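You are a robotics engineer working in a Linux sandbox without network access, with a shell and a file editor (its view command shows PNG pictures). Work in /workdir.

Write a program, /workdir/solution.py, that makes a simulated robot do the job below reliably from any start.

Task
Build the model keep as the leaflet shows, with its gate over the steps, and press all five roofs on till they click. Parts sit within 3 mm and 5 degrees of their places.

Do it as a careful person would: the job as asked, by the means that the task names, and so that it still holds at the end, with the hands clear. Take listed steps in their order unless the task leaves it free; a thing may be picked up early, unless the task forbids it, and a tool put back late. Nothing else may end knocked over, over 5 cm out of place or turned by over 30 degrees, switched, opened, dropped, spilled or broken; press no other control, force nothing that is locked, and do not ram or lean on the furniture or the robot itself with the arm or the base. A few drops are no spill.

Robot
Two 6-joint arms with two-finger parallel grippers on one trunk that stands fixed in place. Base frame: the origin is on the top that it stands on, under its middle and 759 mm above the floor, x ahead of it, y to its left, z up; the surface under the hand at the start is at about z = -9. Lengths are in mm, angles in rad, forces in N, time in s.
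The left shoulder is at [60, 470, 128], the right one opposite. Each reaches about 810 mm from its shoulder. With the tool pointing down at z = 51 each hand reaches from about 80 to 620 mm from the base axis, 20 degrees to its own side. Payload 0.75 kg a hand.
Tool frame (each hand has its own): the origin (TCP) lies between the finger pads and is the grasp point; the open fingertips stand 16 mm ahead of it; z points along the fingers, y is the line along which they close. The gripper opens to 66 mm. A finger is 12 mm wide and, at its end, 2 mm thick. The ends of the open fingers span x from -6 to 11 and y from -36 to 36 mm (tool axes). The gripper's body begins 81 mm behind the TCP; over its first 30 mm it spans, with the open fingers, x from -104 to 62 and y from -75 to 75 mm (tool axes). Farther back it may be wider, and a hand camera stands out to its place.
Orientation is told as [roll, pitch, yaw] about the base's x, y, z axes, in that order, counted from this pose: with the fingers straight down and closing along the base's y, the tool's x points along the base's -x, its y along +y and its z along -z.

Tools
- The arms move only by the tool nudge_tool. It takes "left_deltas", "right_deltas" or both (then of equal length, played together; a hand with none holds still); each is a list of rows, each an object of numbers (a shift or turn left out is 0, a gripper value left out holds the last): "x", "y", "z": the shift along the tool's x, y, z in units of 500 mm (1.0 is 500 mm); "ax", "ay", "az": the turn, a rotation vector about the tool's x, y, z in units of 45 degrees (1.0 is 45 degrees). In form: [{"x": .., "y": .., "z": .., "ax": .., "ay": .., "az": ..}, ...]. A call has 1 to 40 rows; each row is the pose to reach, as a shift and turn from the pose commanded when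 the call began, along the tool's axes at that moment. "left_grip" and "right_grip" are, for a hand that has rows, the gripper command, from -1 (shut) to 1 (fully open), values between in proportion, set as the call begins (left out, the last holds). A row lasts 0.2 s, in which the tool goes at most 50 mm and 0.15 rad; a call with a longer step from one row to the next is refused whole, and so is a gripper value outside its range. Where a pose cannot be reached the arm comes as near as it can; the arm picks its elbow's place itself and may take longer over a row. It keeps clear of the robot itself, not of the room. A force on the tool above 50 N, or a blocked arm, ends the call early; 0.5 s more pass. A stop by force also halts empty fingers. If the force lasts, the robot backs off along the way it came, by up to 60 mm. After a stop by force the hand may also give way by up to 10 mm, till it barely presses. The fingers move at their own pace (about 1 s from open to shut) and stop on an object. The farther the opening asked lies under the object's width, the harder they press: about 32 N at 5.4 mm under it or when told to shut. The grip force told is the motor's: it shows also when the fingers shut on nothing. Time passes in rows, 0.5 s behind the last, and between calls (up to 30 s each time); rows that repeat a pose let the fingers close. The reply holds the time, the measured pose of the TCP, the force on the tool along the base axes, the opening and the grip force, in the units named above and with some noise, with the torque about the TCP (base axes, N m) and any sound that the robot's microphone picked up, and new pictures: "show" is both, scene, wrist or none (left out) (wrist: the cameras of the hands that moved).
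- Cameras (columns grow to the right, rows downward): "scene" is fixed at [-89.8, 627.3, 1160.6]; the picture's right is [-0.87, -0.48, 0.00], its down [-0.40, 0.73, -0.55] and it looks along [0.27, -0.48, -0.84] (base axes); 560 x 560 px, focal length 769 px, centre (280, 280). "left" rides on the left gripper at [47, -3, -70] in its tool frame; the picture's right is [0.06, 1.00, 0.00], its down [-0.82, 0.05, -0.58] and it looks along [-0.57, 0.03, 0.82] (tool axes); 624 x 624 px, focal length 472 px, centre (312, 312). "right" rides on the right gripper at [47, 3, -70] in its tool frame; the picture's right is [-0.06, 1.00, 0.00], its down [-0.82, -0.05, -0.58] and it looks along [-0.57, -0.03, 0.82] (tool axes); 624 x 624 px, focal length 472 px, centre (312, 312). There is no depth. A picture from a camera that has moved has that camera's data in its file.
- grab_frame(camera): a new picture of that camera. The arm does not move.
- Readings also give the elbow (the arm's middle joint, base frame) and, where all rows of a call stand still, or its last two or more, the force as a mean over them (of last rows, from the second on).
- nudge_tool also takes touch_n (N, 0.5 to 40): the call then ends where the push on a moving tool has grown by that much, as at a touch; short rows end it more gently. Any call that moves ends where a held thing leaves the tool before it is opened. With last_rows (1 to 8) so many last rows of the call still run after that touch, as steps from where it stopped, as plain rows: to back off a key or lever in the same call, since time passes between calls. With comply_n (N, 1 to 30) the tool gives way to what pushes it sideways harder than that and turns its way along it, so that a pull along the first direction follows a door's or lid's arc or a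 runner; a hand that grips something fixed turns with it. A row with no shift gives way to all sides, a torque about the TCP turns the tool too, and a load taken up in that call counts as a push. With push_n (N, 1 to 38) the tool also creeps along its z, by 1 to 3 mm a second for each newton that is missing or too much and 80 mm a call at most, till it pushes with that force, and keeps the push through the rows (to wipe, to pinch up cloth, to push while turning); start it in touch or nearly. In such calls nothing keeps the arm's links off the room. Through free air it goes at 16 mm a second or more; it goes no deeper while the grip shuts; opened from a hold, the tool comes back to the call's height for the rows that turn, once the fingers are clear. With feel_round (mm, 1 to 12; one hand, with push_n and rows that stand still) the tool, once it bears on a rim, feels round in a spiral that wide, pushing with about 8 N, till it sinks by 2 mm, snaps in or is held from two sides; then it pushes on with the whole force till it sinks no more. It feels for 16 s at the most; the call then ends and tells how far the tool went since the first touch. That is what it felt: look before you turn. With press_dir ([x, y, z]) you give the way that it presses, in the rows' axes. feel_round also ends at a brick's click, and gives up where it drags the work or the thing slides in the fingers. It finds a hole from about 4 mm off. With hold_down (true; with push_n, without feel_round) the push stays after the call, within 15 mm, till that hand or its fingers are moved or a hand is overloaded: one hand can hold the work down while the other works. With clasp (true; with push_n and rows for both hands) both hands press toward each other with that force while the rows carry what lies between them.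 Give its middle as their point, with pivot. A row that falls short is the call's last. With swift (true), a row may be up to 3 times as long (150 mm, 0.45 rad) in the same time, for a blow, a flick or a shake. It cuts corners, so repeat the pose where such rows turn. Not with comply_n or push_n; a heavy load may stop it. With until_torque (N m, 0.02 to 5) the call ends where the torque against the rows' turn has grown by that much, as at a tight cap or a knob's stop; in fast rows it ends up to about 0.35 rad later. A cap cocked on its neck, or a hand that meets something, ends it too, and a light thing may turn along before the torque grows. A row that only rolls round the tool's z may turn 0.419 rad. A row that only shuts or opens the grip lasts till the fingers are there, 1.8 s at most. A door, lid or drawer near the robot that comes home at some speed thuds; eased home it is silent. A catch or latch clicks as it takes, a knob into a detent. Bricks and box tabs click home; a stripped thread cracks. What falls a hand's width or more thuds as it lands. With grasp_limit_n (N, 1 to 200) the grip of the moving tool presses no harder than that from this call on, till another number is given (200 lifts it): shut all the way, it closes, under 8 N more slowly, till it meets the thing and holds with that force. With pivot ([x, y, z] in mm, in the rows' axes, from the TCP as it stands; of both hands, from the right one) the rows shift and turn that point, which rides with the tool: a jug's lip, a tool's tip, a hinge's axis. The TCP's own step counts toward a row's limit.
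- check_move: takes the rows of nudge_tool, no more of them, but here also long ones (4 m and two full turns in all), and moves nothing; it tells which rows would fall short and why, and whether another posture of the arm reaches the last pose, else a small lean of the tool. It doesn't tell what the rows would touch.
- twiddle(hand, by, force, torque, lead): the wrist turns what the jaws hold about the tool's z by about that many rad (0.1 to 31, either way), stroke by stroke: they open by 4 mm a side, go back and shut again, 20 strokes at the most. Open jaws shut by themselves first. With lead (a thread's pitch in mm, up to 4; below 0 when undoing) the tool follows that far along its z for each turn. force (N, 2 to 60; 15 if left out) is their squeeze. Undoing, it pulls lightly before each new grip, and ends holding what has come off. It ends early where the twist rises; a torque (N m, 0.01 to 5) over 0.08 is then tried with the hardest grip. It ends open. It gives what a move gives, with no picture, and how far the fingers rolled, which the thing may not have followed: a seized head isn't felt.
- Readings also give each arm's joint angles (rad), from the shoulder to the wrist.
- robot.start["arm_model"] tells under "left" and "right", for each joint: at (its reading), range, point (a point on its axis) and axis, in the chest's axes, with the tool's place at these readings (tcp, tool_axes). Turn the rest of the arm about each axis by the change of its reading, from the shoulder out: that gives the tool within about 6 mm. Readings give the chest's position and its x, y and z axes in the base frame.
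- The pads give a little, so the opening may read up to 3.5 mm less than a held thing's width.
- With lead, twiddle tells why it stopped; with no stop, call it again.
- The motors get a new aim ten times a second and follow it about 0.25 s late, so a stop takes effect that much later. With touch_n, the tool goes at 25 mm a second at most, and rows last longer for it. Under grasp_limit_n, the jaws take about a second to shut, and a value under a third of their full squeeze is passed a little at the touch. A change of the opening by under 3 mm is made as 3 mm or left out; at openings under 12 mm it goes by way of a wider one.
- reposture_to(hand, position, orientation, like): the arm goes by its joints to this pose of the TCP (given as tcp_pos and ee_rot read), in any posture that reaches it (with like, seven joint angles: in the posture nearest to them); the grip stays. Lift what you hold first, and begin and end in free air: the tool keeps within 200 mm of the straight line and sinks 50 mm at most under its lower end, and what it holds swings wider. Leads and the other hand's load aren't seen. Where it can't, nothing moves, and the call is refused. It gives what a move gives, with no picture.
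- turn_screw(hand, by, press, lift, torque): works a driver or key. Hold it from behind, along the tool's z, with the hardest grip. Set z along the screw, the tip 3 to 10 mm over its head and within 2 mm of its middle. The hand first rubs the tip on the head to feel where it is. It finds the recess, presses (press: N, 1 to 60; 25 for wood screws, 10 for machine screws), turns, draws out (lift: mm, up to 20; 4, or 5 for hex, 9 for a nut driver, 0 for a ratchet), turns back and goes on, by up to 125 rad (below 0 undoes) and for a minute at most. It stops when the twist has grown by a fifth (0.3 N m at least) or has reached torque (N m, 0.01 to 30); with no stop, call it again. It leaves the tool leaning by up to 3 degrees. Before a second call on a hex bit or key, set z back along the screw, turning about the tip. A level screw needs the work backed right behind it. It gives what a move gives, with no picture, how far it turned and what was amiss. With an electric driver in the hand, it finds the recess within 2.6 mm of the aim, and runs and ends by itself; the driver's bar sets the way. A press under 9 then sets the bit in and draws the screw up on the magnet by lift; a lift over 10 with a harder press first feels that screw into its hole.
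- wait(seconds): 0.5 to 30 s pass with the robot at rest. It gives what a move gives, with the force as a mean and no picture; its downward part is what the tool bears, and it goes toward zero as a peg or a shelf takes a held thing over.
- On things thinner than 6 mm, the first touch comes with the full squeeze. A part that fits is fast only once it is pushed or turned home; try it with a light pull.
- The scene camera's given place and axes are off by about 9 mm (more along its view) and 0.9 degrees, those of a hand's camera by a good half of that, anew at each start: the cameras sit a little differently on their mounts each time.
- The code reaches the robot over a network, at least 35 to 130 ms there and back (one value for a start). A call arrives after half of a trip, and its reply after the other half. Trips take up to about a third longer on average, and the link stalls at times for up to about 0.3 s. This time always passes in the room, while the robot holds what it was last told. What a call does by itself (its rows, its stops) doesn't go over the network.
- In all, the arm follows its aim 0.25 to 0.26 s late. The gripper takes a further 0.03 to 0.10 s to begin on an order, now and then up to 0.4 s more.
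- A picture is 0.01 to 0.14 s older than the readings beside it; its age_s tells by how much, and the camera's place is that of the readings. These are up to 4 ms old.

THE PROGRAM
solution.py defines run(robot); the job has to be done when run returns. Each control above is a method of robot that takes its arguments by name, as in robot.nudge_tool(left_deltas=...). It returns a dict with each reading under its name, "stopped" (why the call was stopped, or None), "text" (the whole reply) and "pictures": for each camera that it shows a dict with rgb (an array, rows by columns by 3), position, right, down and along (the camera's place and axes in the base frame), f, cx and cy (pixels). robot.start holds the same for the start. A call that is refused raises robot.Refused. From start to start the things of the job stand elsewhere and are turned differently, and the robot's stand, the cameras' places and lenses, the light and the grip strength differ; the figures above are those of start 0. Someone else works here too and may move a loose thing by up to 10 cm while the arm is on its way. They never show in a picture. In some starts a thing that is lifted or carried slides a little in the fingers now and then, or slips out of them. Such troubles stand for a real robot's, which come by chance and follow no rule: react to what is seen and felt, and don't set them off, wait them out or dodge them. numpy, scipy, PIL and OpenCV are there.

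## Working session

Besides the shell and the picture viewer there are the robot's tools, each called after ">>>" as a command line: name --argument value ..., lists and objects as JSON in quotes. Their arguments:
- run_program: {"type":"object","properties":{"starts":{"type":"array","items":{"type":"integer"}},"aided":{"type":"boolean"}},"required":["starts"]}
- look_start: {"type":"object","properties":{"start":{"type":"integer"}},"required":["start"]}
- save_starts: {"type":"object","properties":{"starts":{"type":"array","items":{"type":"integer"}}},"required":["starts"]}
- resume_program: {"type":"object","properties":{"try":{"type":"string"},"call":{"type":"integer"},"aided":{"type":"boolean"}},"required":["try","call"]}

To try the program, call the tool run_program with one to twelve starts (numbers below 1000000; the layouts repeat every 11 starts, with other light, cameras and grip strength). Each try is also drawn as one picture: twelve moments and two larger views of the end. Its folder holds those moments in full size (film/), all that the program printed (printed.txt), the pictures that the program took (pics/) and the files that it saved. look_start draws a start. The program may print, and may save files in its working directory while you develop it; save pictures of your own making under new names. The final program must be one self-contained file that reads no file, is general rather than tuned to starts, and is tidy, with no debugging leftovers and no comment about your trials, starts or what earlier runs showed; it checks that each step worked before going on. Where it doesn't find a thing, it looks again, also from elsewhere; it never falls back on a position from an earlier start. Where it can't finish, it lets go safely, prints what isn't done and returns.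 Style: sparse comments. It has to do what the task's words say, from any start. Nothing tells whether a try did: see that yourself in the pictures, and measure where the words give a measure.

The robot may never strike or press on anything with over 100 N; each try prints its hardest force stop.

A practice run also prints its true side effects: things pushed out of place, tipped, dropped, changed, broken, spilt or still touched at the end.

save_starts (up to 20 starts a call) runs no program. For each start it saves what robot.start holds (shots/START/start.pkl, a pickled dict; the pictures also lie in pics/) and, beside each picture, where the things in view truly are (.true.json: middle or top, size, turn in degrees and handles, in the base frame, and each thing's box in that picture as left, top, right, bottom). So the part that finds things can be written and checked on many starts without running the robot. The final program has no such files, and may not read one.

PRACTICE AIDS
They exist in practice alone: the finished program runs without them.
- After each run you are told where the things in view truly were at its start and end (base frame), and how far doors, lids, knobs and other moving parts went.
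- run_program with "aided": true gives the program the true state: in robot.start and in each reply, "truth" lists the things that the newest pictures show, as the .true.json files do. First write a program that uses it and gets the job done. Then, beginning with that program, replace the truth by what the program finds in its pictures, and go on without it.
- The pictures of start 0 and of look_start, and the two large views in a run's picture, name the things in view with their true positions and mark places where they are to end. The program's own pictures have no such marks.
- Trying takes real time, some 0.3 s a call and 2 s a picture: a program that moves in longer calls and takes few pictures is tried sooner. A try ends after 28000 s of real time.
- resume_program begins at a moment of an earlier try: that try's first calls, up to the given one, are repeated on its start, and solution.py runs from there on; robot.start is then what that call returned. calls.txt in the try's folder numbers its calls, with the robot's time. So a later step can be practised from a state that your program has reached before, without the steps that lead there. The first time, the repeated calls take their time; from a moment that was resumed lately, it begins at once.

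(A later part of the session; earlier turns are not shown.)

```bash
cd /workdir && ls && wc -l src/*.py && cat mk.sh && cat src/a_head.py src/b_shape.py src/c_kit.py
```

```text
__pycache__
dev
mk.sh
pics
runs
shots
solution.py
src
start0
   94 src/a_head.py
  205 src/b_shape.py
  323 src/c_kit.py
  390 src/d_vision.py
  200 src/e_arm.py
  116 src/f_cal.py
  252 src/g_room.py
  243 src/h_plan.py
  298 src/i_job.py
 2121 total
cd /workdir; cat src/*.py dev/hook.py $@ > solution.py; python3 -m py_compile solution.py
"""Builds the model keep with two arms.

The arms calibrate themselves on the keep's base. Every part is found, and measured in the
hand, by fitting the edges of its solid model to the hand cameras' pictures. Model sizes are
in kit units (a base 180 wide); the kit's scale is measured at each start.
"""
import heapq
import itertools
from dataclasses import dataclass, field, replace
from functools import cached_property

import cv2
import numpy as np
from scipy.optimize import least_squares
from scipy.spatial import ConvexHull
from scipy.spatial.transform import Rotation

DEG = np.pi / 180
QUARTER = np.pi / 2
UP = np.array([0.0, 0.0, 1.0])


class Trouble(Exception):
    """A step did not work out."""


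# ---------------------------------------------------------------- poses

def shift(x=0.0, y=0.0, z=0.0):
    T = np.eye(4)
    T[:3, 3] = x, y, z
    return T


def turn(axis, angle):
    T = np.eye(4)
    i, j = (axis + 1) % 3, (axis + 2) % 3
    T[i, i] = T[j, j] = np.cos(angle)
    T[j, i] = np.sin(angle)
    T[i, j] = -T[j, i]
    return T


def turn_x(angle):
    return turn(0, angle)


def turn_y(angle):
    return turn(1, angle)


def turn_z(angle):
    return turn(2, angle)


def twist(v):
    """The pose given by a rotation vector and a shift."""
    T = shift(*v[3:])
    T[:3, :3] = cv2.Rodrigues(np.array(v[:3], float))[0]
    return T


def untwist(T):
    return np.r_[Rotation.from_matrix(T[:3, :3]).as_rotvec(), T[:3, 3]]


def inv(T):
    U = np.eye(4)
    U[:3, :3] = T[:3, :3].T
    U[:3, 3] = -T[:3, 3] @ T[:3, :3]
    return U


def carry(T, points):
    return np.asarray(points, float) @ T[:3, :3].T + T[:3, 3]


def unit(v):
    return v / (np.linalg.norm(v, axis=-1, keepdims=True) + 1e-12)


def yaw_of(T):
    return np.arctan2(T[1, 0] - T[0, 1], T[0, 0] + T[1, 1])


def wrap(angle, period=2 * np.pi):
    return (angle + period / 2) % period - period / 2


def spread(tilt=0.0, yaw=0.0, side=0.0, height=0.0):
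    """How unsure a pose is, from degrees and millimetres along its own axes."""
    return np.r_[np.broadcast_to(tilt, 2) * DEG, yaw * DEG, np.broadcast_to(side, 2), height]


# ---------------------------------------------------------------- solid models

STEP, GROOVE = 0, 1
TINTS = BLUE, STONE, RUDDY = (-2.0, -0.12), (-0.16, 0.17), (0.13, 3.0)  # log(red / green), against the courtyard's


class Shape:
    """Convex solids, and the edges by which a camera recognises them."""

    def __init__(self, pitch=2.5):
        self.pitch = pitch
        self.frame = np.eye(4)
        self.marks = np.zeros((0, 10))  # point, tangent, brighter side (or zeros), kind
        self.spots = np.zeros((0, 5))  # point, range of tint
        self.hulls, self.planes, self.rounds = [], [], []

    def sides(self, count=4):
        """Repeats what is added in the loop round the upright axis."""
        outer = self.frame
        for k in range(count):
            self.frame = outer @ turn_z(2 * np.pi * k / count)
            yield k
        self.frame = outer

    def mirrored(self, *axes):
        outer = self.frame
        for signs in itertools.product((1, -1), repeat=len(axes)):
            flip = np.ones(4)
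            flip[list(axes)] = signs
            self.frame = outer @ np.diag(flip)
            yield signs
        self.frame = outer

    def mark(self, points, tangents, bright, kind):
        R = self.frame[:3, :3]
        rows = np.zeros((len(points), 10))
        rows[:, :3] = carry(self.frame, points)
        rows[:, 3:6] = unit(tangents) @ R.T
        rows[:, 6:9] = np.asarray(bright, float) @ R.T
        rows[:, 9] = kind
        self.marks = np.vstack([self.marks, rows])

    def edge(self, a, b, bright=(0, 0, 0), kind=STEP, pitch=None):
        a, b = np.array(a, float), np.array(b, float)
        count = max(1, round(np.linalg.norm(b - a) / (pitch or self.pitch)))
        at = (np.arange(count) + 0.6) / (count + 0.2)
        self.mark(a + at[:, None] * (b - a), b - a, bright, kind)

    def ring(self, radius, z, bright=0):
        count = max(12, round(2 * np.pi * radius / self.pitch))
        a = np.arange(count) * 2 * np.pi / count
        out = np.c_[np.cos(a), np.sin(a), 0 * a]
        self.mark(out * radius + UP * z, np.cross(UP, out), out * bright, STEP)

    def arch(self, x, y, radius, sill, spring, bright=0):
        for sign in (1, -1):
            self.edge((x, y + sign * radius, sill), (x, y + sign * radius, spring), (0, sign * bright, 0), pitch=2)
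        a = np.linspace(0.15, np.pi - 0.15, int(3 + 1.2 * radius))
        out = np.c_[0 * a, np.cos(a), np.sin(a)]
        self.mark([x, y, spring] + radius * out, np.cross([1, 0, 0], out), out * bright, STEP)

    def paint(self, tint, xs, ys, zs):
        points = carry(self.frame, list(itertools.product(xs, ys, zs)))
        self.spots = np.vstack([self.spots, np.c_[points, np.tile(tint, (len(points), 1))]])

    def solid(self, points):
        points = carry(self.frame, points)
        self.hulls.append(points)
        self.planes.append(np.unique(ConvexHull(points).equations.round(5), axis=0))

    def box(self, xs, ys, zs):
        self.solid(list(itertools.product(xs, ys, zs)))

    def taper(self, *levels):
        """A solid through rectangles, each given by its half sizes and its height."""
        self.solid([(i * x, j * y, z) for x, y, z in levels for i in (1, -1) for j in (1, -1)])

    def round(self, r0, z0, r1, z1):
        a = np.arange(16) * np.pi / 8
        self.solid([(r * np.cos(t), r * np.sin(t), z) for r, z in ((r0, z0), (r1, z1)) for t in a])
        self.rounds.append((r0, z0, r1, z1))

    def marks_from(self, eye):
        """The fixed edges, with the outlines of the round pieces as seen from the eye."""
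        outline = Shape(self.pitch)
        for r0, z0, r1, z1 in self.rounds:
            cosine = (r0 + (r1 - r0) * (eye[2] - z0) / (z1 - z0)) / (np.hypot(*eye[:2]) + 1e-9)
            if abs(cosine) < 0.9:
                for sign in (1, -1):
                    t = np.arctan2(eye[1], eye[0]) + sign * np.arccos(cosine)
                    out = np.array([np.cos(t), np.sin(t), 0])
                    outline.edge(out * r0 + UP * z0, out * r1 + UP * z1)
        return np.vstack([self.marks, outline.marks])

    def spots_from(self, eye):
        """The spots of known colour on the faces that are turned to the eye."""
        return self.spots[(unit(eye - self.spots[:, :3]) * self.spot_normals).sum(1) > 0.25]

    @cached_property
    def spot_normals(self):
        def face(point):
            faces = [planes[np.argmax(planes @ point)] for planes in self.planes]
            return min(faces, key=lambda plane: abs(plane @ point))[:3]

        return np.reshape([face(np.r_[spot[:3], 1]) for spot in self.spots], (-1, 3))

    def blocks(self, eye, points, margin):
        """Which lines of sight from the eye to the points pass through a solid."""
        hidden = np.zeros(len(points), bool)
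        near = np.flatnonzero(pierces(self.bounds, eye, points, margin))
        if len(near):
            for planes in self.planes:
                hidden[near] |= pierces(planes, eye, points[near], margin)
        return hidden

    def gaps(self, points):
        """How far each point is from the solids; below 0 it is inside."""
        return np.min([(points @ planes[:, :3].T + planes[:, 3]).max(-1) for planes in self.planes], axis=0)

    def distance(self, points, limit):
        points = points[(points @ self.bounds[:, :3].T + self.bounds[:, 3]).max(1) < limit]
        return min(limit, self.gaps(points).min()) if len(points) else limit

    @cached_property
    def corners(self):
        return np.vstack(self.hulls)

    @cached_property
    def cores(self):
        return np.array([hull.mean(0) for hull in self.hulls])

    @cached_property
    def bounds(self):
        return np.c_[np.vstack([np.eye(3), -np.eye(3)]), np.r_[-self.corners.max(0), self.corners.min(0)]]

    def scatter(self, gap):
        """Points spread over the solids' faces, with their normals."""
        rows = []
        for hull in map(ConvexHull, self.hulls):
            for triangle, plane in zip(hull.points[hull.simplices], hull.equations):
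                n = int(2 * np.ptp(triangle, axis=0).max() / gap) + 1
                points = np.array([(i, j, n - i - j) for i in range(n + 1) for j in range(n + 1 - i)]) @ triangle / n
                rows.append(np.c_[points, np.tile(plane[:3], (len(points), 1))])
        rows = np.random.default_rng(0).permutation(np.vstack(rows))
        return rows[np.sort(np.unique(rows[:, :3] // gap, axis=0, return_index=True)[1])]

    @cached_property
    def cloud(self):
        return np.vstack([self.corners, self.scatter(4 * self.pitch)[:, :3]])

    @cached_property
    def skin(self):
        """Points on the outside, their normals, and the number of the nearest spot's tint."""
        rows = self.scatter(1.5 * self.pitch)
        for planes in self.planes:
            rows = rows[((rows[:, :3] + 0.3 * rows[:, 3:]) @ planes[:, :3].T + planes[:, 3]).max(1) > 0.1]
        nearest = np.linalg.norm(rows[:, None, :3] - self.spots[:, :3], axis=2).argmin(1)
        return rows[:, :3], rows[:, 3:], np.array([TINTS.index(tuple(spot[3:])) for spot in self.spots])[nearest]


def pierces(planes, eye, points, margin):
    start = planes[:, :3] @ eye + planes[:, 3] - margin
    slope = (points - eye) @ planes[:, :3].T + 1e-12
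    at = -start / slope
    enter = np.where(slope < 0, at, 0).max(1)
    leave = np.where(slope > 0, at, 1).min(1)
    return enter < leave


class Body:
    """A frame that rides on a parent frame, with or without a shape."""

    def __init__(self, name, shape=None, local=None, parent=None, scale=1.0):
        self.name, self.shape, self.parent, self.scale = name, shape, parent, scale
        self.local = np.eye(4) if local is None else local

    @property
    def pose(self):
        return self.local if self.parent is None else self.parent.pose @ self.local

    @property
    def at(self):
        return self.pose[:3, 3]

    def chain(self):
        return [self] + (self.parent.chain() if self.parent else [])

    def put(self, pose, parent=None):
        self.parent = parent
        self.local = pose if parent is None else inv(parent.pose) @ pose

    @property
    def corners(self):
        return self.outside(self.shape.corners)

    def distance(self, points, limit):
        return self.shape.distance(self.inside(points), limit / self.scale) * self.scale

    def inside(self, points):
        return carry(inv(self.pose), points) / self.scale

    def outside(self, points):
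        return carry(self.pose, np.asarray(points, float) * self.scale)


# ---------------------------------------------------------------- the kit

SOCKET_AT = 58.75
BASE_HEIGHT, TRAY_DEPTH = 20.7, 16.7  # the table and the trays' floors, below the base's top
TOWER_HEIGHT, TOWER_PEG = 83.7, 14.0
WALL_HEIGHT, DECK_HEIGHT, COLLAR_HEIGHT = 55.0, 5.2, 18.4
BEACON_HEIGHT, BEACON_PEG = 55.2, 11.3
STUD_HEIGHT, FERRULE_HEIGHT, FLAG_DEPTH = 7.6, 38.1, 21.5


def finger_shape(side):
    s = Shape(1.5)
    s.frame = np.diag([1.0, side, 1, 1])
    far, near, outer = (-1.6, -0.1, 15.9), (8.2, 0, 16.1), (8.2, 1.65, 16.1)
    s.edge(far, near, (0, -1, 0), pitch=0.8)
    s.edge(far, (-19.8, 5.0, -34.1), (0, -1, 0))
    s.edge(outer, (16.1, 19.7, -23.9), (1, 0, 0))
    s.solid([far, near, outer, (-1.6, 1.65, 15.9)] + list(itertools.product((-27.0, 22.1), (7.1, 33.3), [-54])))
    s.box((-27, 23), (12, 40), (-81, -42))
    return s


def palm_shape():
    s = Shape(4.0)
    s.box((-35, 35), (-75, 75), (-115, -81))
    s.box((-104, -35), (-28, 28), (-150, -81))
    s.box((38, 62), (-16, 16), (-100, -62))
    s.box((-40, 40), (-40, 40), (-230, -115))
    return s


def forearm_shape():
    s = Shape(8.0)
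    s.taper((40, 40, -330), (40, 40, 25))
    return s


def trunk_shape():
    s = Shape()
    s.round(40, 0, 40, 900)
    return s


def plinth_shape():
    s = Shape()
    s.round(145, 0, 105, 118)
    return s


def leaflet_shape():
    s = Shape()
    s.solid([(x, y, z) for x, z in ((0, 0), (160, 280), (300, 0)) for y in (-280, 280)])
    return s


def base_shape():
    s = Shape(3.5)
    s.taper((90, 90, -BASE_HEIGHT), (90, 90, 0))
    s.paint(STONE, (-36, -7, 22), (-36, -7, 22), [0])
    for k in s.sides():
        for _ in s.mirrored(1):
            s.edge((90, 22 if k == 2 else 0, 0), (90, 90, 0))
            for sign in (1, -1):
                x = SOCKET_AT + sign * 9.85
                s.edge((x, SOCKET_AT - 9, 0), (x, SOCKET_AT + 9, 0), (sign, 0, 0), pitch=2)
        for i, j in itertools.product(range(-3, 4), range(4)):
            s.edge((14.38 * i, 14.38 * j + 3, 0), (14.38 * i, 14.38 * j + 11, 0), kind=GROOVE)
    for _ in s.mirrored(1):
        s.edge((-89, 20.4, 0), (-61, 20.4, 0), (0, -1, 0))
    s.box((-107, -90), (-19, 19), (-BASE_HEIGHT, -15))
    return s


def add_stud(s, z):
    top, shoulder = z + STUD_HEIGHT, z + STUD_HEIGHT - 1.45
    s.round(4.69, z, 4.69, shoulder)
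    s.ring(4.69, shoulder)
    s.ring(3.26, top)


def add_peg(s, half, length):
    end, shoulder = half - 1.9, 2.7 - length
    s.taper((half, half, 0), (half, half, shoulder), (end, end, -length))
    for _ in s.sides():
        s.edge((half, half, -1), (half, half, shoulder))
        s.edge((half, -half, shoulder), (half, half, shoulder))


def tower_shape():
    s = Shape(2.0)
    top, cap = TOWER_HEIGHT, TOWER_HEIGHT - 5
    s.taper((11.38, 11.38, 0), (11.38, 11.38, top))
    for _ in s.mirrored(0, 1):
        s.solid([(x, y, z) for gap, z in ((3.6, 0), (3.6, cap), (5.4, top)) for x in (gap, 17.05) for y in (gap, 16.5)])
        s.edge((17.05, 16.5, 1), (17.05, 16.5, cap - 1), pitch=3)
        s.paint(STONE, [11], [11], [top])
    for k in s.sides():
        face, corner = (16.5, 17.05) if k % 2 else (17.05, 16.5)
        s.edge((11.38, -4, top), (11.38, 4, top))
        s.paint(STONE, [face], (-10, 10), (15, 45, 65))
        for _ in s.mirrored(1):
            s.edge((17.06, 5.4, top), (17.06, 17.06, top))
            s.edge((5.4, 5.4, top), (5.4, 17.06, top))
            s.edge((17.06, 3.2, cap), (17.06, 17.06, cap), (0, 0, 1), pitch=3)
            s.edge((face, 3.65, 1), (face, 3.65, cap), (0, 1, 0), pitch=5)
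            s.edge((face, 3.65, 0.4), (face, corner, 0.4))
            for course in range(1, 8):
                s.edge((face, 5, 9.83 * course), (face, 15, 9.83 * course), kind=GROOVE, pitch=10)
    add_peg(s, 9.55, TOWER_PEG)
    add_stud(s, top)
    return s


def panel_shape(half, height):
    """Masonry with a tongue at each end."""
    s = Shape(2.5)
    top = height - 0.55
    s.taper((half, 40.55, 0.5), (half, 40.55, top))
    s.taper((2.1, 45.2, 0), (2.91, 46.54, 3.3), (2.91, 46.54, height))
    for _ in s.mirrored(0, 1):
        s.edge((half, 0, top), (half, 40.55, top))
        s.edge((half, 0, 0.5), (half, 40.55, 0.5))
        s.edge((half, 40.55, 1), (half, 40.55, top), pitch=3.5)
        s.edge((2.91, 40.55, top), (half, 40.55, top), pitch=1.4)
        s.edge((2.91, 41, height), (2.91, 46.54, height), pitch=1.8)
        s.edge((0, 46.54, height), (2.91, 46.54, height), pitch=0.9)
        s.edge((2.91, 46.54, 3.3), (2.91, 46.54, height))
    return s


def wall_shape():
    s = panel_shape(6.43, WALL_HEIGHT)
    s.paint(STONE, [0], (-30, -10, 10, 30), [WALL_HEIGHT])
    for _ in s.mirrored(0, 1):
        s.arch(6.97, 18, 3.72, 25.5, 38.5, 1)
        s.edge((6.97, 14.3, 25.5), (6.97, 21.7, 25.5), (0, 0, -1), pitch=1.5)
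        s.paint(STONE, [6.43], [6], (12, 20, 28))
    return s


def gate_shape():
    s = panel_shape(6.43, WALL_HEIGHT)
    s.paint(STONE, [0], (-30, -10, 10, 30), [WALL_HEIGHT])
    s.taper((7.4, 20, 0.5), (7.4, 20, 30), (7.4, 8, 43))
    for _ in s.mirrored(0):
        s.arch(7.6, 0, 15.2, 1, 23, 1)
        s.paint(RUDDY, [7.6], (-6, 6), (12, 20, 28))
    return s


def battlement_shape():
    s = panel_shape(5.5, 12.3)
    for k in range(-2, 3):
        s.frame = shift(y=17.08 * k)
        s.taper((5.64, 5.17, 11.7), (5.64, 5.17, 20.7))
        s.paint(STONE, [0], [0], [20.7])
        for _ in s.mirrored(0):
            s.edge((5.64, -4.7, 20.7), (5.64, 4.7, 20.7), (-1, 0, 0))
            s.paint(STONE, [5.64], [0], (6, 16))
        for _ in s.mirrored(1):
            s.edge((-5.1, 5.17, 20.7), (5.1, 5.17, 20.7), (0, -1, 0))
        for _ in s.mirrored(0, 1):
            s.edge((5.64, 5.17, 12.8), (5.64, 5.17, 20.2))
    return s


def deck_shape():
    s = Shape(3.0)
    floor, top = DECK_HEIGHT, COLLAR_HEIGHT
    for x, y in ((65.84, 41.05), (41.05, 65.84)):
        s.taper((x - 1.7, y - 1.7, 0), (x, y, 1.7), (x, y, floor))
    for _ in s.sides():
        s.box((12.8, 20.95), (-20.95, 20.95), (floor, top))
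        s.edge((20.95, -20.95, top), (20.95, 20.95, top), (-1, 0, 0), pitch=2)
        s.edge((12.8, -12.8, top), (12.8, 12.8, top), (1, 0, 0), pitch=1.5)
        s.edge((20.95, -20.95, floor), (20.95, 20.95, floor))
        s.edge((20.95, 20.95, floor), (20.95, 20.95, top))
        s.paint(STONE, [17], (-8, 8), [top])
        s.paint(RUDDY, [48], (-20, 20), [floor])
        for z in (1.7, floor):
            s.edge((65.84, -41.05, z), (65.84, 41.05, z))
            for _ in s.mirrored(1):
                s.edge((41.05, 41.05, z), (65.84, 41.05, z))
    return s


def beacon_shape():
    s = Shape(2.0)
    top = BEACON_HEIGHT - 0.6
    s.taper((20.73, 20.56, 0.5), (20.73, 20.56, top))
    for k in s.sides():
        face, corner = (20.56, 20.73) if k % 2 else (20.73, 20.56)
        s.edge((face, -corner, top), (face, corner, top))
        s.edge((face, -corner, 0.5), (face, corner, 0.5))
        s.edge((face, corner, 0.5), (face, corner, top), pitch=3)
        s.arch(21.3, 0, 4.79, 23.7, 39.7)
        s.edge((21.3, -4.79, 23.7), (21.3, 4.79, 23.7))
        s.paint(STONE, [face], (-13, 13), (12, 40))
        s.paint(STONE, [12], [12], [top])
    add_peg(s, 12.5, BEACON_PEG)
    add_stud(s, BEACON_HEIGHT)
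    return s


def roof_shape(radius=19.9, tip=0.75, height=36.2):
    s = Shape(2.0)
    s.round(radius, 0, radius, 9.55)
    s.round(radius, 9.55, tip, height)
    s.ring(radius, 0)
    s.ring(radius, 9.55)
    for _ in s.sides(8):
        s.paint(BLUE, [0.7 * radius + 0.3 * tip], [0], [0.7 * 9.55 + 0.3 * height])
        s.paint(STONE, [0.7 * radius], [0], [0])
    return s


def small_roof_shape():
    s = roof_shape()
    s.ring(0.75, 36.2)
    return s


def big_roof_shape():
    s = roof_shape(26.6, 6.95, 34.4)
    s.round(6.45, 34.4, 6.45, FERRULE_HEIGHT)
    s.ring(6.45, FERRULE_HEIGHT)
    s.ring(6.45, 34.4)
    s.ring(4.39, FERRULE_HEIGHT, 1)
    return s


def flag_shape():
    s = Shape(1.5)
    s.round(2.33, 2, 2.33, 58.5)
    s.taper((1, 1, 0), (1, 1, 60))
    pennant = [(-2.5, 57.7), (-28.6, 50.2), (-28.6, 45.5), (-2.5, 38.1)]
    s.solid([(x, y, z) for x in (-1.48, 1.48) for y, z in pennant])
    s.paint(RUDDY, [0], [-15.5], [54.1])
    for _ in s.mirrored(0):
        s.paint(RUDDY, [1.48], (-8, -14, -20), [48])
        for a, b in zip(pennant, pennant[1:]):
            s.edge((1.48, *a), (1.48, *b))
    return s


def flag_stand_shape():
    s = Shape(1.5)
    s.round(10.4, -1.3, 10.4, 21.5)
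    s.ring(10.4, -1.3)
    s.ring(10.4, 21.5, -1)
    return s


@dataclass(eq=False)
class Kind:
    """A sort of part.

    turns: in how many yaws it is the same (0 if round). rests: its poses on a level top, upright first.
    pinches: (point, the hand's frame, width) at which it is held. rescues: further ones for when it has fallen.
    skew: by how many degrees the fingers may meet its faces askew.
    """
    name: str
    count: int
    shape: Shape
    turns: int
    pinches: list
    rescues: list = field(default_factory=list)
    rests: tuple = (shift(),)
    skew: float = 6

    @property
    def twins(self):
        return [turn_z(yaw) for yaw in np.linspace(0, 2 * np.pi, self.turns or 24, endpoint=False)]


def all_round(heights, width, count):
    return [((0, 0, z), turn_z(2 * np.pi * k / count), width) for z in heights for k in range(count)]


def by_faces(spots, width):
    return [((0, y, z), turn_z(sign * QUARTER), width) for y, z in spots for sign in (1, -1)]


def by_edges(places, height):
    return [((0, y, height / 2), turn_x(sign * QUARTER), height) for y in places for sign in (1, -1)]


TOWER = Kind('corner tower', 4, tower_shape(), 4, all_round((46, 57, 68), 34.1, 4), all_round((32, 18), 34.1, 4),
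             (shift(z=TOWER_PEG),), skew=26)
WALL = Kind('window wall', 3, wall_shape(), 2, by_faces([(0, 30), (0, 41), (17, 41), (-17, 41)], 13.3),
            by_edges((0, 15, -15, 30, -30), WALL_HEIGHT))
GATE = Kind('gate wall', 1, gate_shape(), 2, by_faces([(0, 30), (0, 40)], 17.2) + by_faces([(24, 44), (-24, 44)], 13.3),
            WALL.rescues)
BATTLEMENT = Kind('battlement', 4, battlement_shape(), 2, by_faces([(0, 7), (17, 7), (-17, 7)], 11.3),
                  by_edges((0, 17, -17, 34, -34), 20.7), skew=12)
DECK = Kind('plank deck', 1, deck_shape(), 2, all_round([10.5], 41.9, 4))
BEACON = Kind('beacon tower', 1, beacon_shape(), 4, all_round((27, 40), 41.7, 4), all_round([13], 41.3, 4),
              (shift(z=BEACON_PEG),), skew=20)
ROOF = Kind('small roof', 4, small_roof_shape(), 0, all_round([5], 39.8, 24))
BIG_ROOF = Kind('big roof', 1, big_roof_shape(), 0, all_round([5], 53.2, 24))
FLAG = Kind('flag', 1, flag_shape(), 1, by_faces([(0, 36), (0, 48)], 4.7), all_round((22, 12), 4.7, 2),
            (shift(z=1.3), shift(z=2.4) @ turn_y(QUARTER), shift(z=2.4) @ turn_y(-QUARTER)))
FLAG_STAND = flag_stand_shape()
KINDS = TOWER, WALL, GATE, BATTLEMENT, DECK, BEACON, BIG_ROOF, ROOF, FLAG


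class Part(Body):
    def __init__(self, kind, pose, scale):
        super().__init__(kind.name, kind.shape, pose, None, scale)
        self.kind = kind

    @property
    def upright(self):
        return self.pose[2, 2] > np.cos(8 * DEG)

    def holders(self):
        return [Body('flag stand', FLAG_STAND, None, self, self.scale)] if self.kind is FLAG and self.upright else []

    def doubt(self):
        tilt, height = (2 if self.kind is FLAG else 0.4, 0.7) if self.upright else (2, 2)
        return spread(tilt, 2 if self.kind.turns else 0, 2, height)
```

```bash
cd /workdir && cat src/h_plan.py
```

```text
# ---------------------------------------------------------------- planning

@dataclass(eq=False)
class Place:
    """Where a part belongs on the base or on another place's part; entry is how far above that it engages."""
    name: str
    kind: Kind
    on: object
    local: np.ndarray
    entry: float
    part: Part = None

    @property
    def host(self):
        return self.on.part if isinstance(self.on, Place) else self.on

    @property
    def pose(self):
        return self.host.pose @ self.local

    @property
    def headroom(self):
        return max(self.entry + 20, 50, 0 if self.entry else 115 - self.local[2, 3])

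    @property
    def clicks(self):
        return self.kind in (ROOF, BIG_ROOF) and self.entry > 0

    def poses(self):
        return [self.pose @ twin for twin in self.kind.twins]

    def nearest(self, pose):
        """Of the ways in which a part fits here, the one turned least from this pose."""
        yaw = yaw_of(inv(self.pose) @ pose)
        return self.pose @ turn_z(yaw - wrap(yaw, 2 * np.pi / self.kind.turns) if self.kind.turns else yaw)


def leaflet_steps(base):
    def place(name, kind, on, at, entry, yaw=0.0):
        return Place(name, kind, on, shift(*np.multiply(at, base.scale)) @ turn_z(yaw), entry * base.scale)

    def panel(side, kind, z):
        x, y = sides[side]
        return place(f'{side} {kind.name}', kind, base, (x * SOCKET_AT, y * SOCKET_AT, z), TOWER_HEIGHT - z, y * QUARTER)

    corners = {'back right': (1, -1), 'front right': (-1, -1), 'back left': (1, 1), 'front left': (-1, 1)}
    sides = {'right': (0, -1), 'back': (1, 0), 'left': (0, 1), 'front': (-1, 0)}
    towers = {name: place(f'{name} tower', TOWER, base, (x * SOCKET_AT, y * SOCKET_AT, 0), TOWER_PEG)
              for name, (x, y) in corners.items()}
    walls = [panel(side, GATE if side == 'front' else WALL, 0) for side in sides]
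    deck = place('deck', DECK, base, (0, 0, WALL_HEIGHT), TOWER_HEIGHT - WALL_HEIGHT)
    battlements = [panel(side, BATTLEMENT, WALL_HEIGHT + DECK_HEIGHT) for side in sides]
    beacon = place('beacon tower', BEACON, deck, (0, 0, COLLAR_HEIGHT), BEACON_PEG)
    roofs = [place(f'{name} roof', ROOF, towers[name], (0, 0, TOWER_HEIGHT), STUD_HEIGHT) for name in reversed(towers)]
    big_roof = place('big roof', BIG_ROOF, beacon, (0, 0, BEACON_HEIGHT), STUD_HEIGHT)
    flag = place('flag', FLAG, big_roof, (0, 0, FERRULE_HEIGHT - FLAG_DEPTH), FLAG_DEPTH)
    return [*towers.values(), *walls, deck, *battlements, beacon, *roofs, big_roof, flag]


@dataclass(eq=False)
class Transfer:
    """One way to take a part at one pose and bring it to another; tool is the hand's pose in the part's frame."""
    cost: float
    hand: Hand
    part: Part
    tool: np.ndarray
    width: float
    start: np.ndarray
    end: np.ndarray
    margin: float = 13.0  # how much wider than the part the fingers open
    skew: float = 0.0  # how far the hand rolls aside to get at the part, which squares up as the fingers shut
    after: object = None  # the transfer from whose hand the part is taken over

    @property
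    def opening(self):
        return min(self.width + self.margin, FULL_OPENING)

    @property
    def parting(self):
        return min(self.width + 13, FULL_OPENING)

    @property
    def grasp(self):
        return self.start @ self.tool @ shift(*PAD) @ turn_x(self.skew) @ shift(*-PAD)

    def resembles(self, other):
        return self.hand is other.hand and np.linalg.norm((self.grasp - other.grasp)[:3] * [10, 10, 10, 1]) < 12

    def stations(self):
        """The hand's poses to look at the part, just clear of it, and round it."""
        grasp = self.grasp
        x, y = grasp[:3, 0], grasp[:3, 1]
        up = self.start[:3, 2] if self.after else UP
        back = unit(up - (up @ y) * y)
        rise = ((carry(self.start, self.part.shape.corners * self.part.scale) - carry(grasp, PAD)) @ back).max() + 10
        return shift(*25 * unit(x - (x @ back) * back) + (rise + 20) * back) @ grasp, shift(*rise * back) @ grasp, grasp


def strain(hand, pose, headroom):
    """How awkward the pose, and the way down to it, are for the arm."""
    room = min(hand.room(pose), hand.room(shift(z=headroom) @ pose))
    if room < 0.1:
        return np.inf
    lean = np.arccos(np.clip(-pose[2, 2], -1, 1)) * (1.5 if pose[2, 0] > 0 else 0.75)
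    return 3 * max(0, 0.35 - room) + 0.15 * hand.joints(pose)[5] ** 2 + lean


class Planner(Workplace):
    """Chooses hands and grips."""

    def __init__(self, robot):
        super().__init__(robot)
        self.failed = []  # transfers that have not worked for the present step
        self.cramped = False  # whether narrow and skew grips are considered too

    def crowding(self, transfer, pose, tool, opening):
        """The cost of what is near the open hand round the part at this pose."""
        part, points = Part(transfer.part.kind, pose, self.scale), carry(tool, transfer.hand.cloud(opening))
        if part.distance(points, 3) < (2.5 if transfer.skew else 1) or points[:, 2].min() < part.corners[:, 2].min() - 0.5:
            return np.inf
        gap = clearance(points, self.obstacles(transfer.part), 10)
        if gap < 1.5:
            return np.inf
        clutter = self.clutter[np.linalg.norm(self.clutter - tool[:3, 3], axis=1) < 70]
        gaps = np.min([finger.shape.gaps(finger.inside(clutter)) for finger in transfer.hand.solids(tool, opening)[:2]], axis=0)
        return (10 - gap) / 12 + np.sqrt(np.clip(1 - gaps / 3, 0, 1).sum()) / 3

    def grips(self, part, hand, step):
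        """The ways for the hand to take the part, at the cost of being unusual."""
        kind, manners = part.kind, [(13, 0)]
        if self.cramped:
            manners = list(itertools.product((13, 7), kind.skew * DEG * np.array([0, 0.5, -0.5, 1, -1])))
        for point, frame, width in kind.pinches + kind.rescues * (not part.upright):
            for lean, (margin, skew) in itertools.product(np.arange(-180, 180, step) * DEG, manners):
                tool = shift(*np.multiply(point, self.scale)) @ frame @ heading(0, lean) @ shift(*-PAD)
                cost = np.linalg.norm(np.subtract(point, kind.pinches[0][0])) / 40
                cost += (13 - margin) / 20 + 0.5 * abs(skew) / (kind.skew * DEG)
                yield Transfer(cost, hand, part, tool, width * self.scale, part.pose, None, margin + 25 * abs(skew), skew)

    def transfers(self, parts, place, hands, step=5):
        """The ways to take one of the parts and to lower it into the place, if any; the easiest first."""
        known, heap = {}, []

        def once(function, key, *arguments):
            if key not in known:
                known[key] = function(*arguments)
            return known[key]

        def effort(hand, pose, height):
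            steep = pose[2, 2] < -0.45 and pose[2, 0] < 0.7
            return once(strain, (hand, height, pose.round(2).tobytes()), hand, pose, height) if steep else np.inf

        ends = place.poses() if place else [None]
        for part, hand in itertools.product(parts, hands):
            buried = overlaps(Part(part.kind, shift(z=8) @ part.pose, self.scale), [p for p in self.loose if p is not part])
            for grip in self.grips(part, hand, step):
                cost = grip.cost + effort(hand, grip.grasp, 70) + 3 * buried + 1.5 * sum(map(grip.resembles, self.failed))
                for end in ends if cost < np.inf else []:
                    total = cost + (effort(hand, end @ grip.tool, place.headroom) if place else 0)
                    if total < np.inf:
                        heapq.heappush(heap, (total, len(heap), False, replace(grip, cost=total, end=end)))
        while heap and heap[0][0] < np.inf:
            _, number, complete, option = heapq.heappop(heap)
            if complete:
                yield option
                continue
            stops = [(option.start, option.grasp, option.opening)]
            stops += [(option.end, option.end @ option.tool, option.parting)] if place else []
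            for pose, tool, opening in stops:
                option.cost += once(self.crowding, (option.part, tool.round(2).tobytes(), opening), option, pose, tool, opening)
            heapq.heappush(heap, (option.cost, number, True, option))

    def meeting(self, first, second):
        """A pose in the air at which the part can pass from the first hand to the second, or None."""
        stations = replace(second, start=np.eye(4)).stations()
        giver = first.hand.solids(first.tool, first.parting)[:3]
        checks = [(stations[2], second.opening, 5), (stations[1], FULL_OPENING, 5), (stations[0], FULL_OPENING, 15),
                  ((stations[1] + stations[2]) / 2, second.opening, 5)]
        if any(clearance(carry(pose, second.hand.cloud(opening)), giver, gap + 1) < gap for pose, opening, gap in checks):
            return None
        random = np.random.default_rng(0)
        down = unit(first.tool[:3, 2] + 1.3 * second.tool[:3, 2])
        level = twist(np.r_[unit(np.cross(UP, down)) * np.arccos(-down[2]), 0, 0, 0])
        holds = [(first.hand, first.tool), (second.hand, second.tool), (second.hand, stations[0]),
                 (first.hand, first.tool @ shift(z=-60))]
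        poses = [shift(*self.base.at + random.uniform((-90, -240, 70), (60, 240, 300))) @ turn_z(random.uniform(0, 2 * np.pi))
                 @ twist(random.normal(size=6) * spread(12)) @ level for _ in range(800)]
        costs = np.array([pose[2, 3] / 80 + sum(strain(hand, pose @ tool, 30) for hand, tool in holds) for pose in poses])
        for pose in (poses[k] for k in np.argsort(costs) if costs[k] < np.inf):
            arms = [hand.solids(pose @ tool) for hand, tool in holds[:2]]
            if (all(self.is_clear(hand, pose @ tool, self.obstacles(first.part), 45) for hand, tool in holds)
                    and all(clearance(a[3].outside(a[3].shape.cloud), b, 31) > 30 for a, b in (arms, arms[::-1]))):
                return pose
        return None

    def relay(self, parts, place):
        """A transfer to the place that begins in the air, where the other hand has brought the part, or None."""
        stand_in, pairs = Part(place.kind, place.pose, self.scale), []
        twins = place.kind.twins[::1 if place.kind.turns else 2]
        for hand in self.hands:
            seconds = list(itertools.islice(self.transfers([stand_in], place, [hand], 15), 30))
            for part in parts:
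                firsts = itertools.islice(self.transfers([part], None, [hand.other], 15), 50)
                pairs += itertools.product(firsts, seconds, twins)
        for first, second, twin in sorted(pairs, key=lambda pair: pair[0].cost + pair[1].cost):
            second = replace(second, part=first.part, tool=twin @ second.tool, end=second.end @ inv(twin), after=first)
            first.end = second.start = self.meeting(first, second)
            if second.start is not None:
                return second
        return None

    def benches(self, kind):
        """Places in the middle of the keep where a part can stand till it is taken with a better grip."""
        height = (WALL_HEIGHT + COLLAR_HEIGHT) * any(part.kind is DECK for part in self.built) + kind.rests[0][2, 3]
        for yaw in np.array([0, 90, 45, -45]) * DEG:
            bench = Place('bench', kind, self.base, shift(z=height * self.scale) @ turn_z(yaw), 0)
            if kind not in (BEACON, FLAG) and not overlaps(Part(kind, bench.pose, self.scale), self.built):
                yield bench

    def plan(self, place):
        """The transfer that next brings a part toward its place, and where it leaves it."""
        def easiest(parts, goal):
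            return next(self.transfers(parts, goal, self.hands), None)

        parts = [part for part in self.loose if part.kind is place.kind]
        parts = [part for part in parts if np.abs(self.base.inside(part.corners)[:, :2]).max(1).min() < 85] or parts
        if not parts:
            raise Trouble(f'no {place.kind.name} is to be found')
        direct = easiest(parts, place)
        options = [(direct.cost, direct, place)] if direct else []
        if not direct or direct.cost > 2:
            for bench in self.benches(place.kind):
                first = easiest(parts, bench)
                second = first and easiest([Part(place.kind, bench.pose, self.scale)], place)
                options += [(first.cost + second.cost + 1, first, bench)] if second else []
        if options:
            return min(options, key=lambda option: option[0])[1:]
        transfer = self.relay(parts, place)
        if not transfer:
            raise Trouble(f'no {place.kind.name} can be brought there')
        return transfer, place
```

```bash
cd /workdir && cat src/i_job.py
```

```text
# ---------------------------------------------------------------- building

STIFFNESS = np.array([150, 230, 230, 110, 110, 50]) * 1e3  # of the joints, N mm per rad


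class Builder(Planner):
    """Handles the parts: one hand works while the other watches."""

    def __init__(self, robot):
        super().__init__(robot)
        self.places = leaflet_steps(self.base)
        self.unheard = []

    def watch(self, transfer, place, before=False):
        """Has the other hand look at the place, across the working hand's view and from a new spot."""
        hand, start, end = transfer.hand.other, transfer.start @ transfer.tool, transfer.end @ transfer.tool
        point = np.r_[(transfer.end[:2, 3] + self.base.at[:2]) / 2, transfer.end[2, 3] + place.entry + 15]
        poses = [start, shift(z=70) @ start] if before else [transfer.hand.pose]
        poses += [end, shift(z=place.entry + 45) @ end]
        bodies = self.obstacles() + [body for pose in poses for body in transfer.hand.solids(pose)]

        def cost(option):
            distance, yaw, lean = option
            along = np.cos(-hand.sign * yaw * DEG - np.arctan2(end[1, 0], end[0, 0])) ** 2
            used = sum(abs(yaw - other) < 25 for other in self.vantages)
            return distance / 100 + abs(yaw - 80) / 120 + abs(lean - 25) / 60 + 1.2 * along + 2 * used

        for distance, yaw, lean in sorted(itertools.product((235, 265, 300, 340), range(20, 126, 15), (25, 35, 15, 5)), key=cost):
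            pose = gaze(point, -hand.sign * yaw * DEG, lean * DEG, distance, 0.1)
            if hand.room(pose) > 0.1 and self.is_clear(hand, pose, bodies, 35):
                self.travel(hand, pose, FULL_OPENING, make_way=before)
                return self.vantages.append(yaw)
        self.withdraw(hand)

    def measure_held(self, hand, views):
        part, start, best = hand.held, hand.pinch.pose, (0.55, None)
        yaw = 1 if part.kind.turns else 0.2
        for sunk in (None, 0, 8, 16, 24, 32, 40):
            hand.pinch.put(shift(z=-(sunk or 0)) @ start, hand.wrist)
            doubt = spread((1, 2.5), yaw, (1.5, 0.7), 1.5) if sunk is None else spread((2, 8), 2 * yaw, (4, 1), 4)
            fit = Fit(views, [part], {hand.pinch: doubt}, self.things, 24 if sunk is None else 60)
            if fit.likeness(part) > best[0]:
                best = fit.likeness(part) + 0.02, fit
            if best[0] > 0.8:
                break
        hand.pinch.put(start, hand.wrist)
        if not best[1]:
            raise Trouble(f'the {part.name} is not to be seen in the hand')
        best[1].redo()

    def aim_at(self, hand, place):
        """The hand's pose at which what it holds would sit in the place."""
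        views = self.look_at_keep()
        self.measure_held(hand, views)
        free = {hand.pinch: spread(0.7, 0.7, 0.7, 0.7), **{view.wrist: SLOP for view in views}}
        if place.host is not self.base:
            free[place.host] = spread(0.2, 0.5, 0.4, 0.2)
        Fit(views, [hand.held, self.base] + self.built, free, self.things, tries=2)
        return hand.as_read(place.nearest(hand.held.pose) @ inv(hand.held.pose) @ hand.wrist.pose)

    def find_again(self, transfer):
        """Brings the hand over the part and measures where it is now."""
        hand, part = transfer.hand, transfer.part
        for _ in range(3):
            transfer.start = part.pose
            self.travel(hand, transfer.stations()[0], FULL_OPENING)
            views, free = [hand.look()], {part: part.doubt()}
            if transfer.after:
                views.append(hand.other.look())
                free = {hand.other.pinch: spread((2, 6), 2, 4, 4), hand.other.wrist: 3 * SLOP}
            if Fit(views, [part], free, self.things).likeness(part) < 0.6:
                if not transfer.after:
                    self.lose(part)
                    raise Trouble(f'the {part.name} is not where it was')
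                self.measure_held(hand.other, views)
            elif np.linalg.norm(((part.pose - transfer.start) @ transfer.tool)[:3, 3]) < 5:
                break
        transfer.start = part.pose

    def take(self, transfer):
        hand, part, tool = transfer.hand, transfer.part, transfer.tool
        self.find_again(transfer)
        away, near, grasp = transfer.stations()
        hand.move(near, stride=12, opening=transfer.opening)
        hand.settle(grasp)
        miss = untwist(shift(*-PAD) @ inv(hand.pose) @ grasp @ shift(*PAD))
        if np.linalg.norm(miss[3:]) < 4:
            hand.grip(0)
        if not -4.5 < hand.opening - transfer.width < 2:
            hand.grip(transfer.opening)
            hand.move(near, away, stride=10)
            if not transfer.after:
                self.lose(part)
            raise Trouble(f'the fingers missed the {part.name}')
        hand.pinch.local = shift(*PAD) @ twist(miss * [0, 1, 0, 1, 0, 1])  # the pads square and centre it
        hand.load, hand.snapped = transfer, False
        part.parent, part.local = hand.pinch, shift(*-PAD) @ inv(tool)
        if transfer.after:
            hand.other.load = None
            hand.other.grip(transfer.after.opening)
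            hand.other.move(hand.other.pose @ shift(z=-58), stride=10)
        else:
            hand.move(shift(z=32) @ grasp, stride=6)

    def lower(self, hand, goal, entry):
        """Lets the held part down into its place; returns how far above it the part has come to rest."""
        for height in entry + np.array([14, 9, 5.5, 4, 3.5, 3, 2.5]):
            if hand.step(shift(z=height) @ goal) < 1.2 and height < entry + 5:
                break
        while height > -3:
            before = (hand.pose - goal)[2, 3]
            height = max(min(height, before) - (10 if before > entry - 10 else 16), -4)
            hand.move(shift(z=height) @ goal, stride=3 if before > entry - 10 else 5)
            if (hand.pose - goal)[2, 3] > max(height + 4.5, 1.5):
                for wiggle in ((1.5, 0), (-1.5, 0), (0, 1.5), (0, -1.5)):
                    hand.move(shift(*self.base.pose[:2, :2] @ wiggle, height) @ goal)
                    if (hand.pose - goal)[2, 3] < max(height + 4, 1.5):
                        break
                else:
                    break
        return (hand.pose - goal)[2, 3]

    def seat(self, transfer, place):
        hand = transfer.hand
        self.travel(hand, shift(z=place.entry + 22) @ transfer.end @ transfer.tool)
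        if not self.vantages:
            self.watch(transfer, place)
        goal = self.aim_at(hand, place)
        if self.lower(hand, goal, place.entry) > (place.entry - 2 if place.clicks else 1.5):
            hand.move(shift(z=place.entry + 22) @ goal, stride=6)
            raise Trouble(f'the {transfer.part.name} does not go in')
        if place.clicks:
            self.press(hand, goal, 2)

    @staticmethod
    def press(hand, goal, give):
        """Pushes down harder and harder, till a click is heard or the hand has sunk by that much."""
        q = hand.joints(goal)
        for force in range(6, 61, 6):
            if hand.snapped or (goal - hand.pose)[2, 3] > give or hand.force[2] > 40:
                break
            hand.send([q - hand.sag(q) - force * hand.jacobian(q)[5] / STIFFNESS] * 2)
        hand.move(shift(z=-1) @ hand.pose)

    def press_slopes(self, transfer):
        """Presses a roof home with the tips of the half open fingers, where they cannot slide past it."""
        hand, roof = transfer.hand, transfer.part
        goal = hand.as_read(shift(*roof.at - transfer.end[:3, 3] + UP * 18.5 * self.scale) @ transfer.end @ transfer.tool)
        hand.move(shift(z=20) @ goal, stride=8, opening=0.6 * transfer.width)
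        hand.settle(shift(z=5) @ goal)
        hand.move(shift(z=-3) @ goal, stride=3)
        self.press(hand, shift(z=(hand.pose - goal)[2, 3]) @ goal, 7)
        hand.move(shift(z=35) @ goal, stride=8)

    def release(self, hand):
        transfer, part, hand.load = hand.load, hand.held, None
        part.put(part.pose)
        hand.grip(transfer.opening)
        hand.move(shift(z=part.corners[:, 2].max() - carry(hand.pose, PAD)[2] + 22) @ hand.pose, stride=10)

    def inspect(self, transfer, place):
        """Checks that the part that was let go sits in its place, and notes just how."""
        part = transfer.part
        for attempt in range(3):
            if attempt:
                self.watch(transfer, place)
            part.put(place.pose, place.host)
            views = self.look_at_keep()
            fit = Fit(views, [part], {part: spread(1.5, 2 if part.kind.turns else 0, 1.2, 2)}, self.things)
            off = untwist(inv(place.pose) @ part.pose)
            seen = fit.likeness(part) > 0.58
            if seen and not place.entry:
                return
            if seen and np.linalg.norm(off[3:]) < 2.5 and np.linalg.norm(off[:3]) < 4 * DEG:
                return part.put(place.pose @ twist(off * [0, 0, 0.7, 0.5, 0.5, 0]), place.host)
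            if place.clicks and transfer.hand.snapped:
                return part.put(place.pose, place.host)
        if not seen:
            self.lose(part)
        raise Trouble(f'the {part.name} does not sit right')

    def deliver(self, transfer, place):
        hand, part = transfer.hand, transfer.part
        for attempts_left in (3, 2, 1, 0):
            try:
                self.seat(transfer, place)
                break
            except Trouble:
                self.compose()
                if not (hand.held and attempts_left):
                    raise
                self.watch(transfer, place)
        self.release(hand)
        self.inspect(transfer, place)
        if place.entry:
            self.loose.remove(part)
            self.built.append(part)
            place.part = part
        if place.clicks and not hand.snapped:
            self.unheard.append(place)
            for _ in range(3):
                self.press_slopes(transfer)
                if hand.snapped:
                    return self.unheard.remove(place)

    def carry_out(self, transfer, place):
        first, self.vantages = transfer.after, []
        if first:
            self.withdraw(transfer.hand)
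            self.take(first)
            self.travel(first.hand, first.end @ first.tool)
            self.take(transfer)
            self.withdraw(first.hand)
            for hand in self.hands:
                hand.reset(hand.pose)
        else:
            self.watch(transfer, place, before=True)
            self.take(transfer)
        self.deliver(transfer, place)

    def compose(self):
        """Takes note of a part that has slipped out, and regains control of an arm that was stopped."""
        for hand in self.hands:
            hand.call(hand.robot.wait, seconds=0.5)
            if hand.held and hand.opening < max(hand.load.width - 9, 1.2):
                self.lose(hand.held)
                self.leads.append(hand.load.start[:3, 3])
                hand.load = None
            if hand.astray:
                if not hand.held:
                    hand.grip(hand.opening + 10)
                hand.move(within_reach(hand, shift(z=40) @ hand.pose), stride=10)
                hand.reset(hand.pose)

    def set_down(self, hand):
        """Puts what the hand holds back where it was found, or else in the middle of the keep."""
        part, origin = hand.held, hand.load.after or hand.load
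        tool, spot = inv(part.pose) @ hand.wrist.pose, shift(*(origin.start @ origin.tool)[:2, 3], self.table)
        back = [spot @ twin @ part.kind.rests[0] for twin in ROOF.twins] if hand.load.after else [origin.start]
        for ends in [back] + [bench.poses() for bench in self.benches(part.kind)]:
            goal = min((end @ tool for end in ends), key=lambda pose: strain(hand, pose, 40))
            if self.clear_way(hand, shift(z=40) @ goal):
                self.travel(hand, shift(z=40) @ goal)
                self.lower(hand, goal, 10)
                self.release(hand)
                return self.lose(part)
        raise Trouble(f'there is nowhere to put the {part.name}')

    def let_go(self):
        self.compose()
        for hand in self.hands:
            if hand.held:
                self.set_down(hand)

    def fill(self, place):
        troubles, upset = [], False
        for _ in range(9):
            try:
                if upset:
                    self.let_go()
                    self.seek()
                    upset = False
                if not place.part:
                    self.carry_out(*self.plan(place))
                if place.part:
                    return
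            except Trouble as trouble:
                troubles, upset = troubles + [str(trouble)], True
                if troubles.count(str(trouble)) > 2:
                    raise
        raise Trouble(f'the {place.name} cannot be fitted')

    def build(self):
        for hand in self.hands:
            hand.reset(rest_pose(hand))
        if not any(calibrate(self.hands, self.base) for _ in range(3)):
            raise Trouble('the base is not to be found')
        self.places = leaflet_steps(self.base)
        self.survey()
        for place in self.places:
            self.fill(place)

    def finish(self):
        self.let_go()
        for hand in self.hands:
            self.travel(hand, rest_pose(hand), FULL_OPENING)


def run(robot):
    builder = Builder(robot)
    for stage in (builder.build, builder.finish):
        try:
            stage()
        except Trouble as trouble:
            print(f'Stopped: {trouble}.')
    undone = [place.name for place in builder.places if not place.part]
    undone += [f'{place.name} (on, but no click was heard)' for place in builder.unheard]
    print('Not done: ' + ', '.join(undone) if undone else 'The keep is built.')
```

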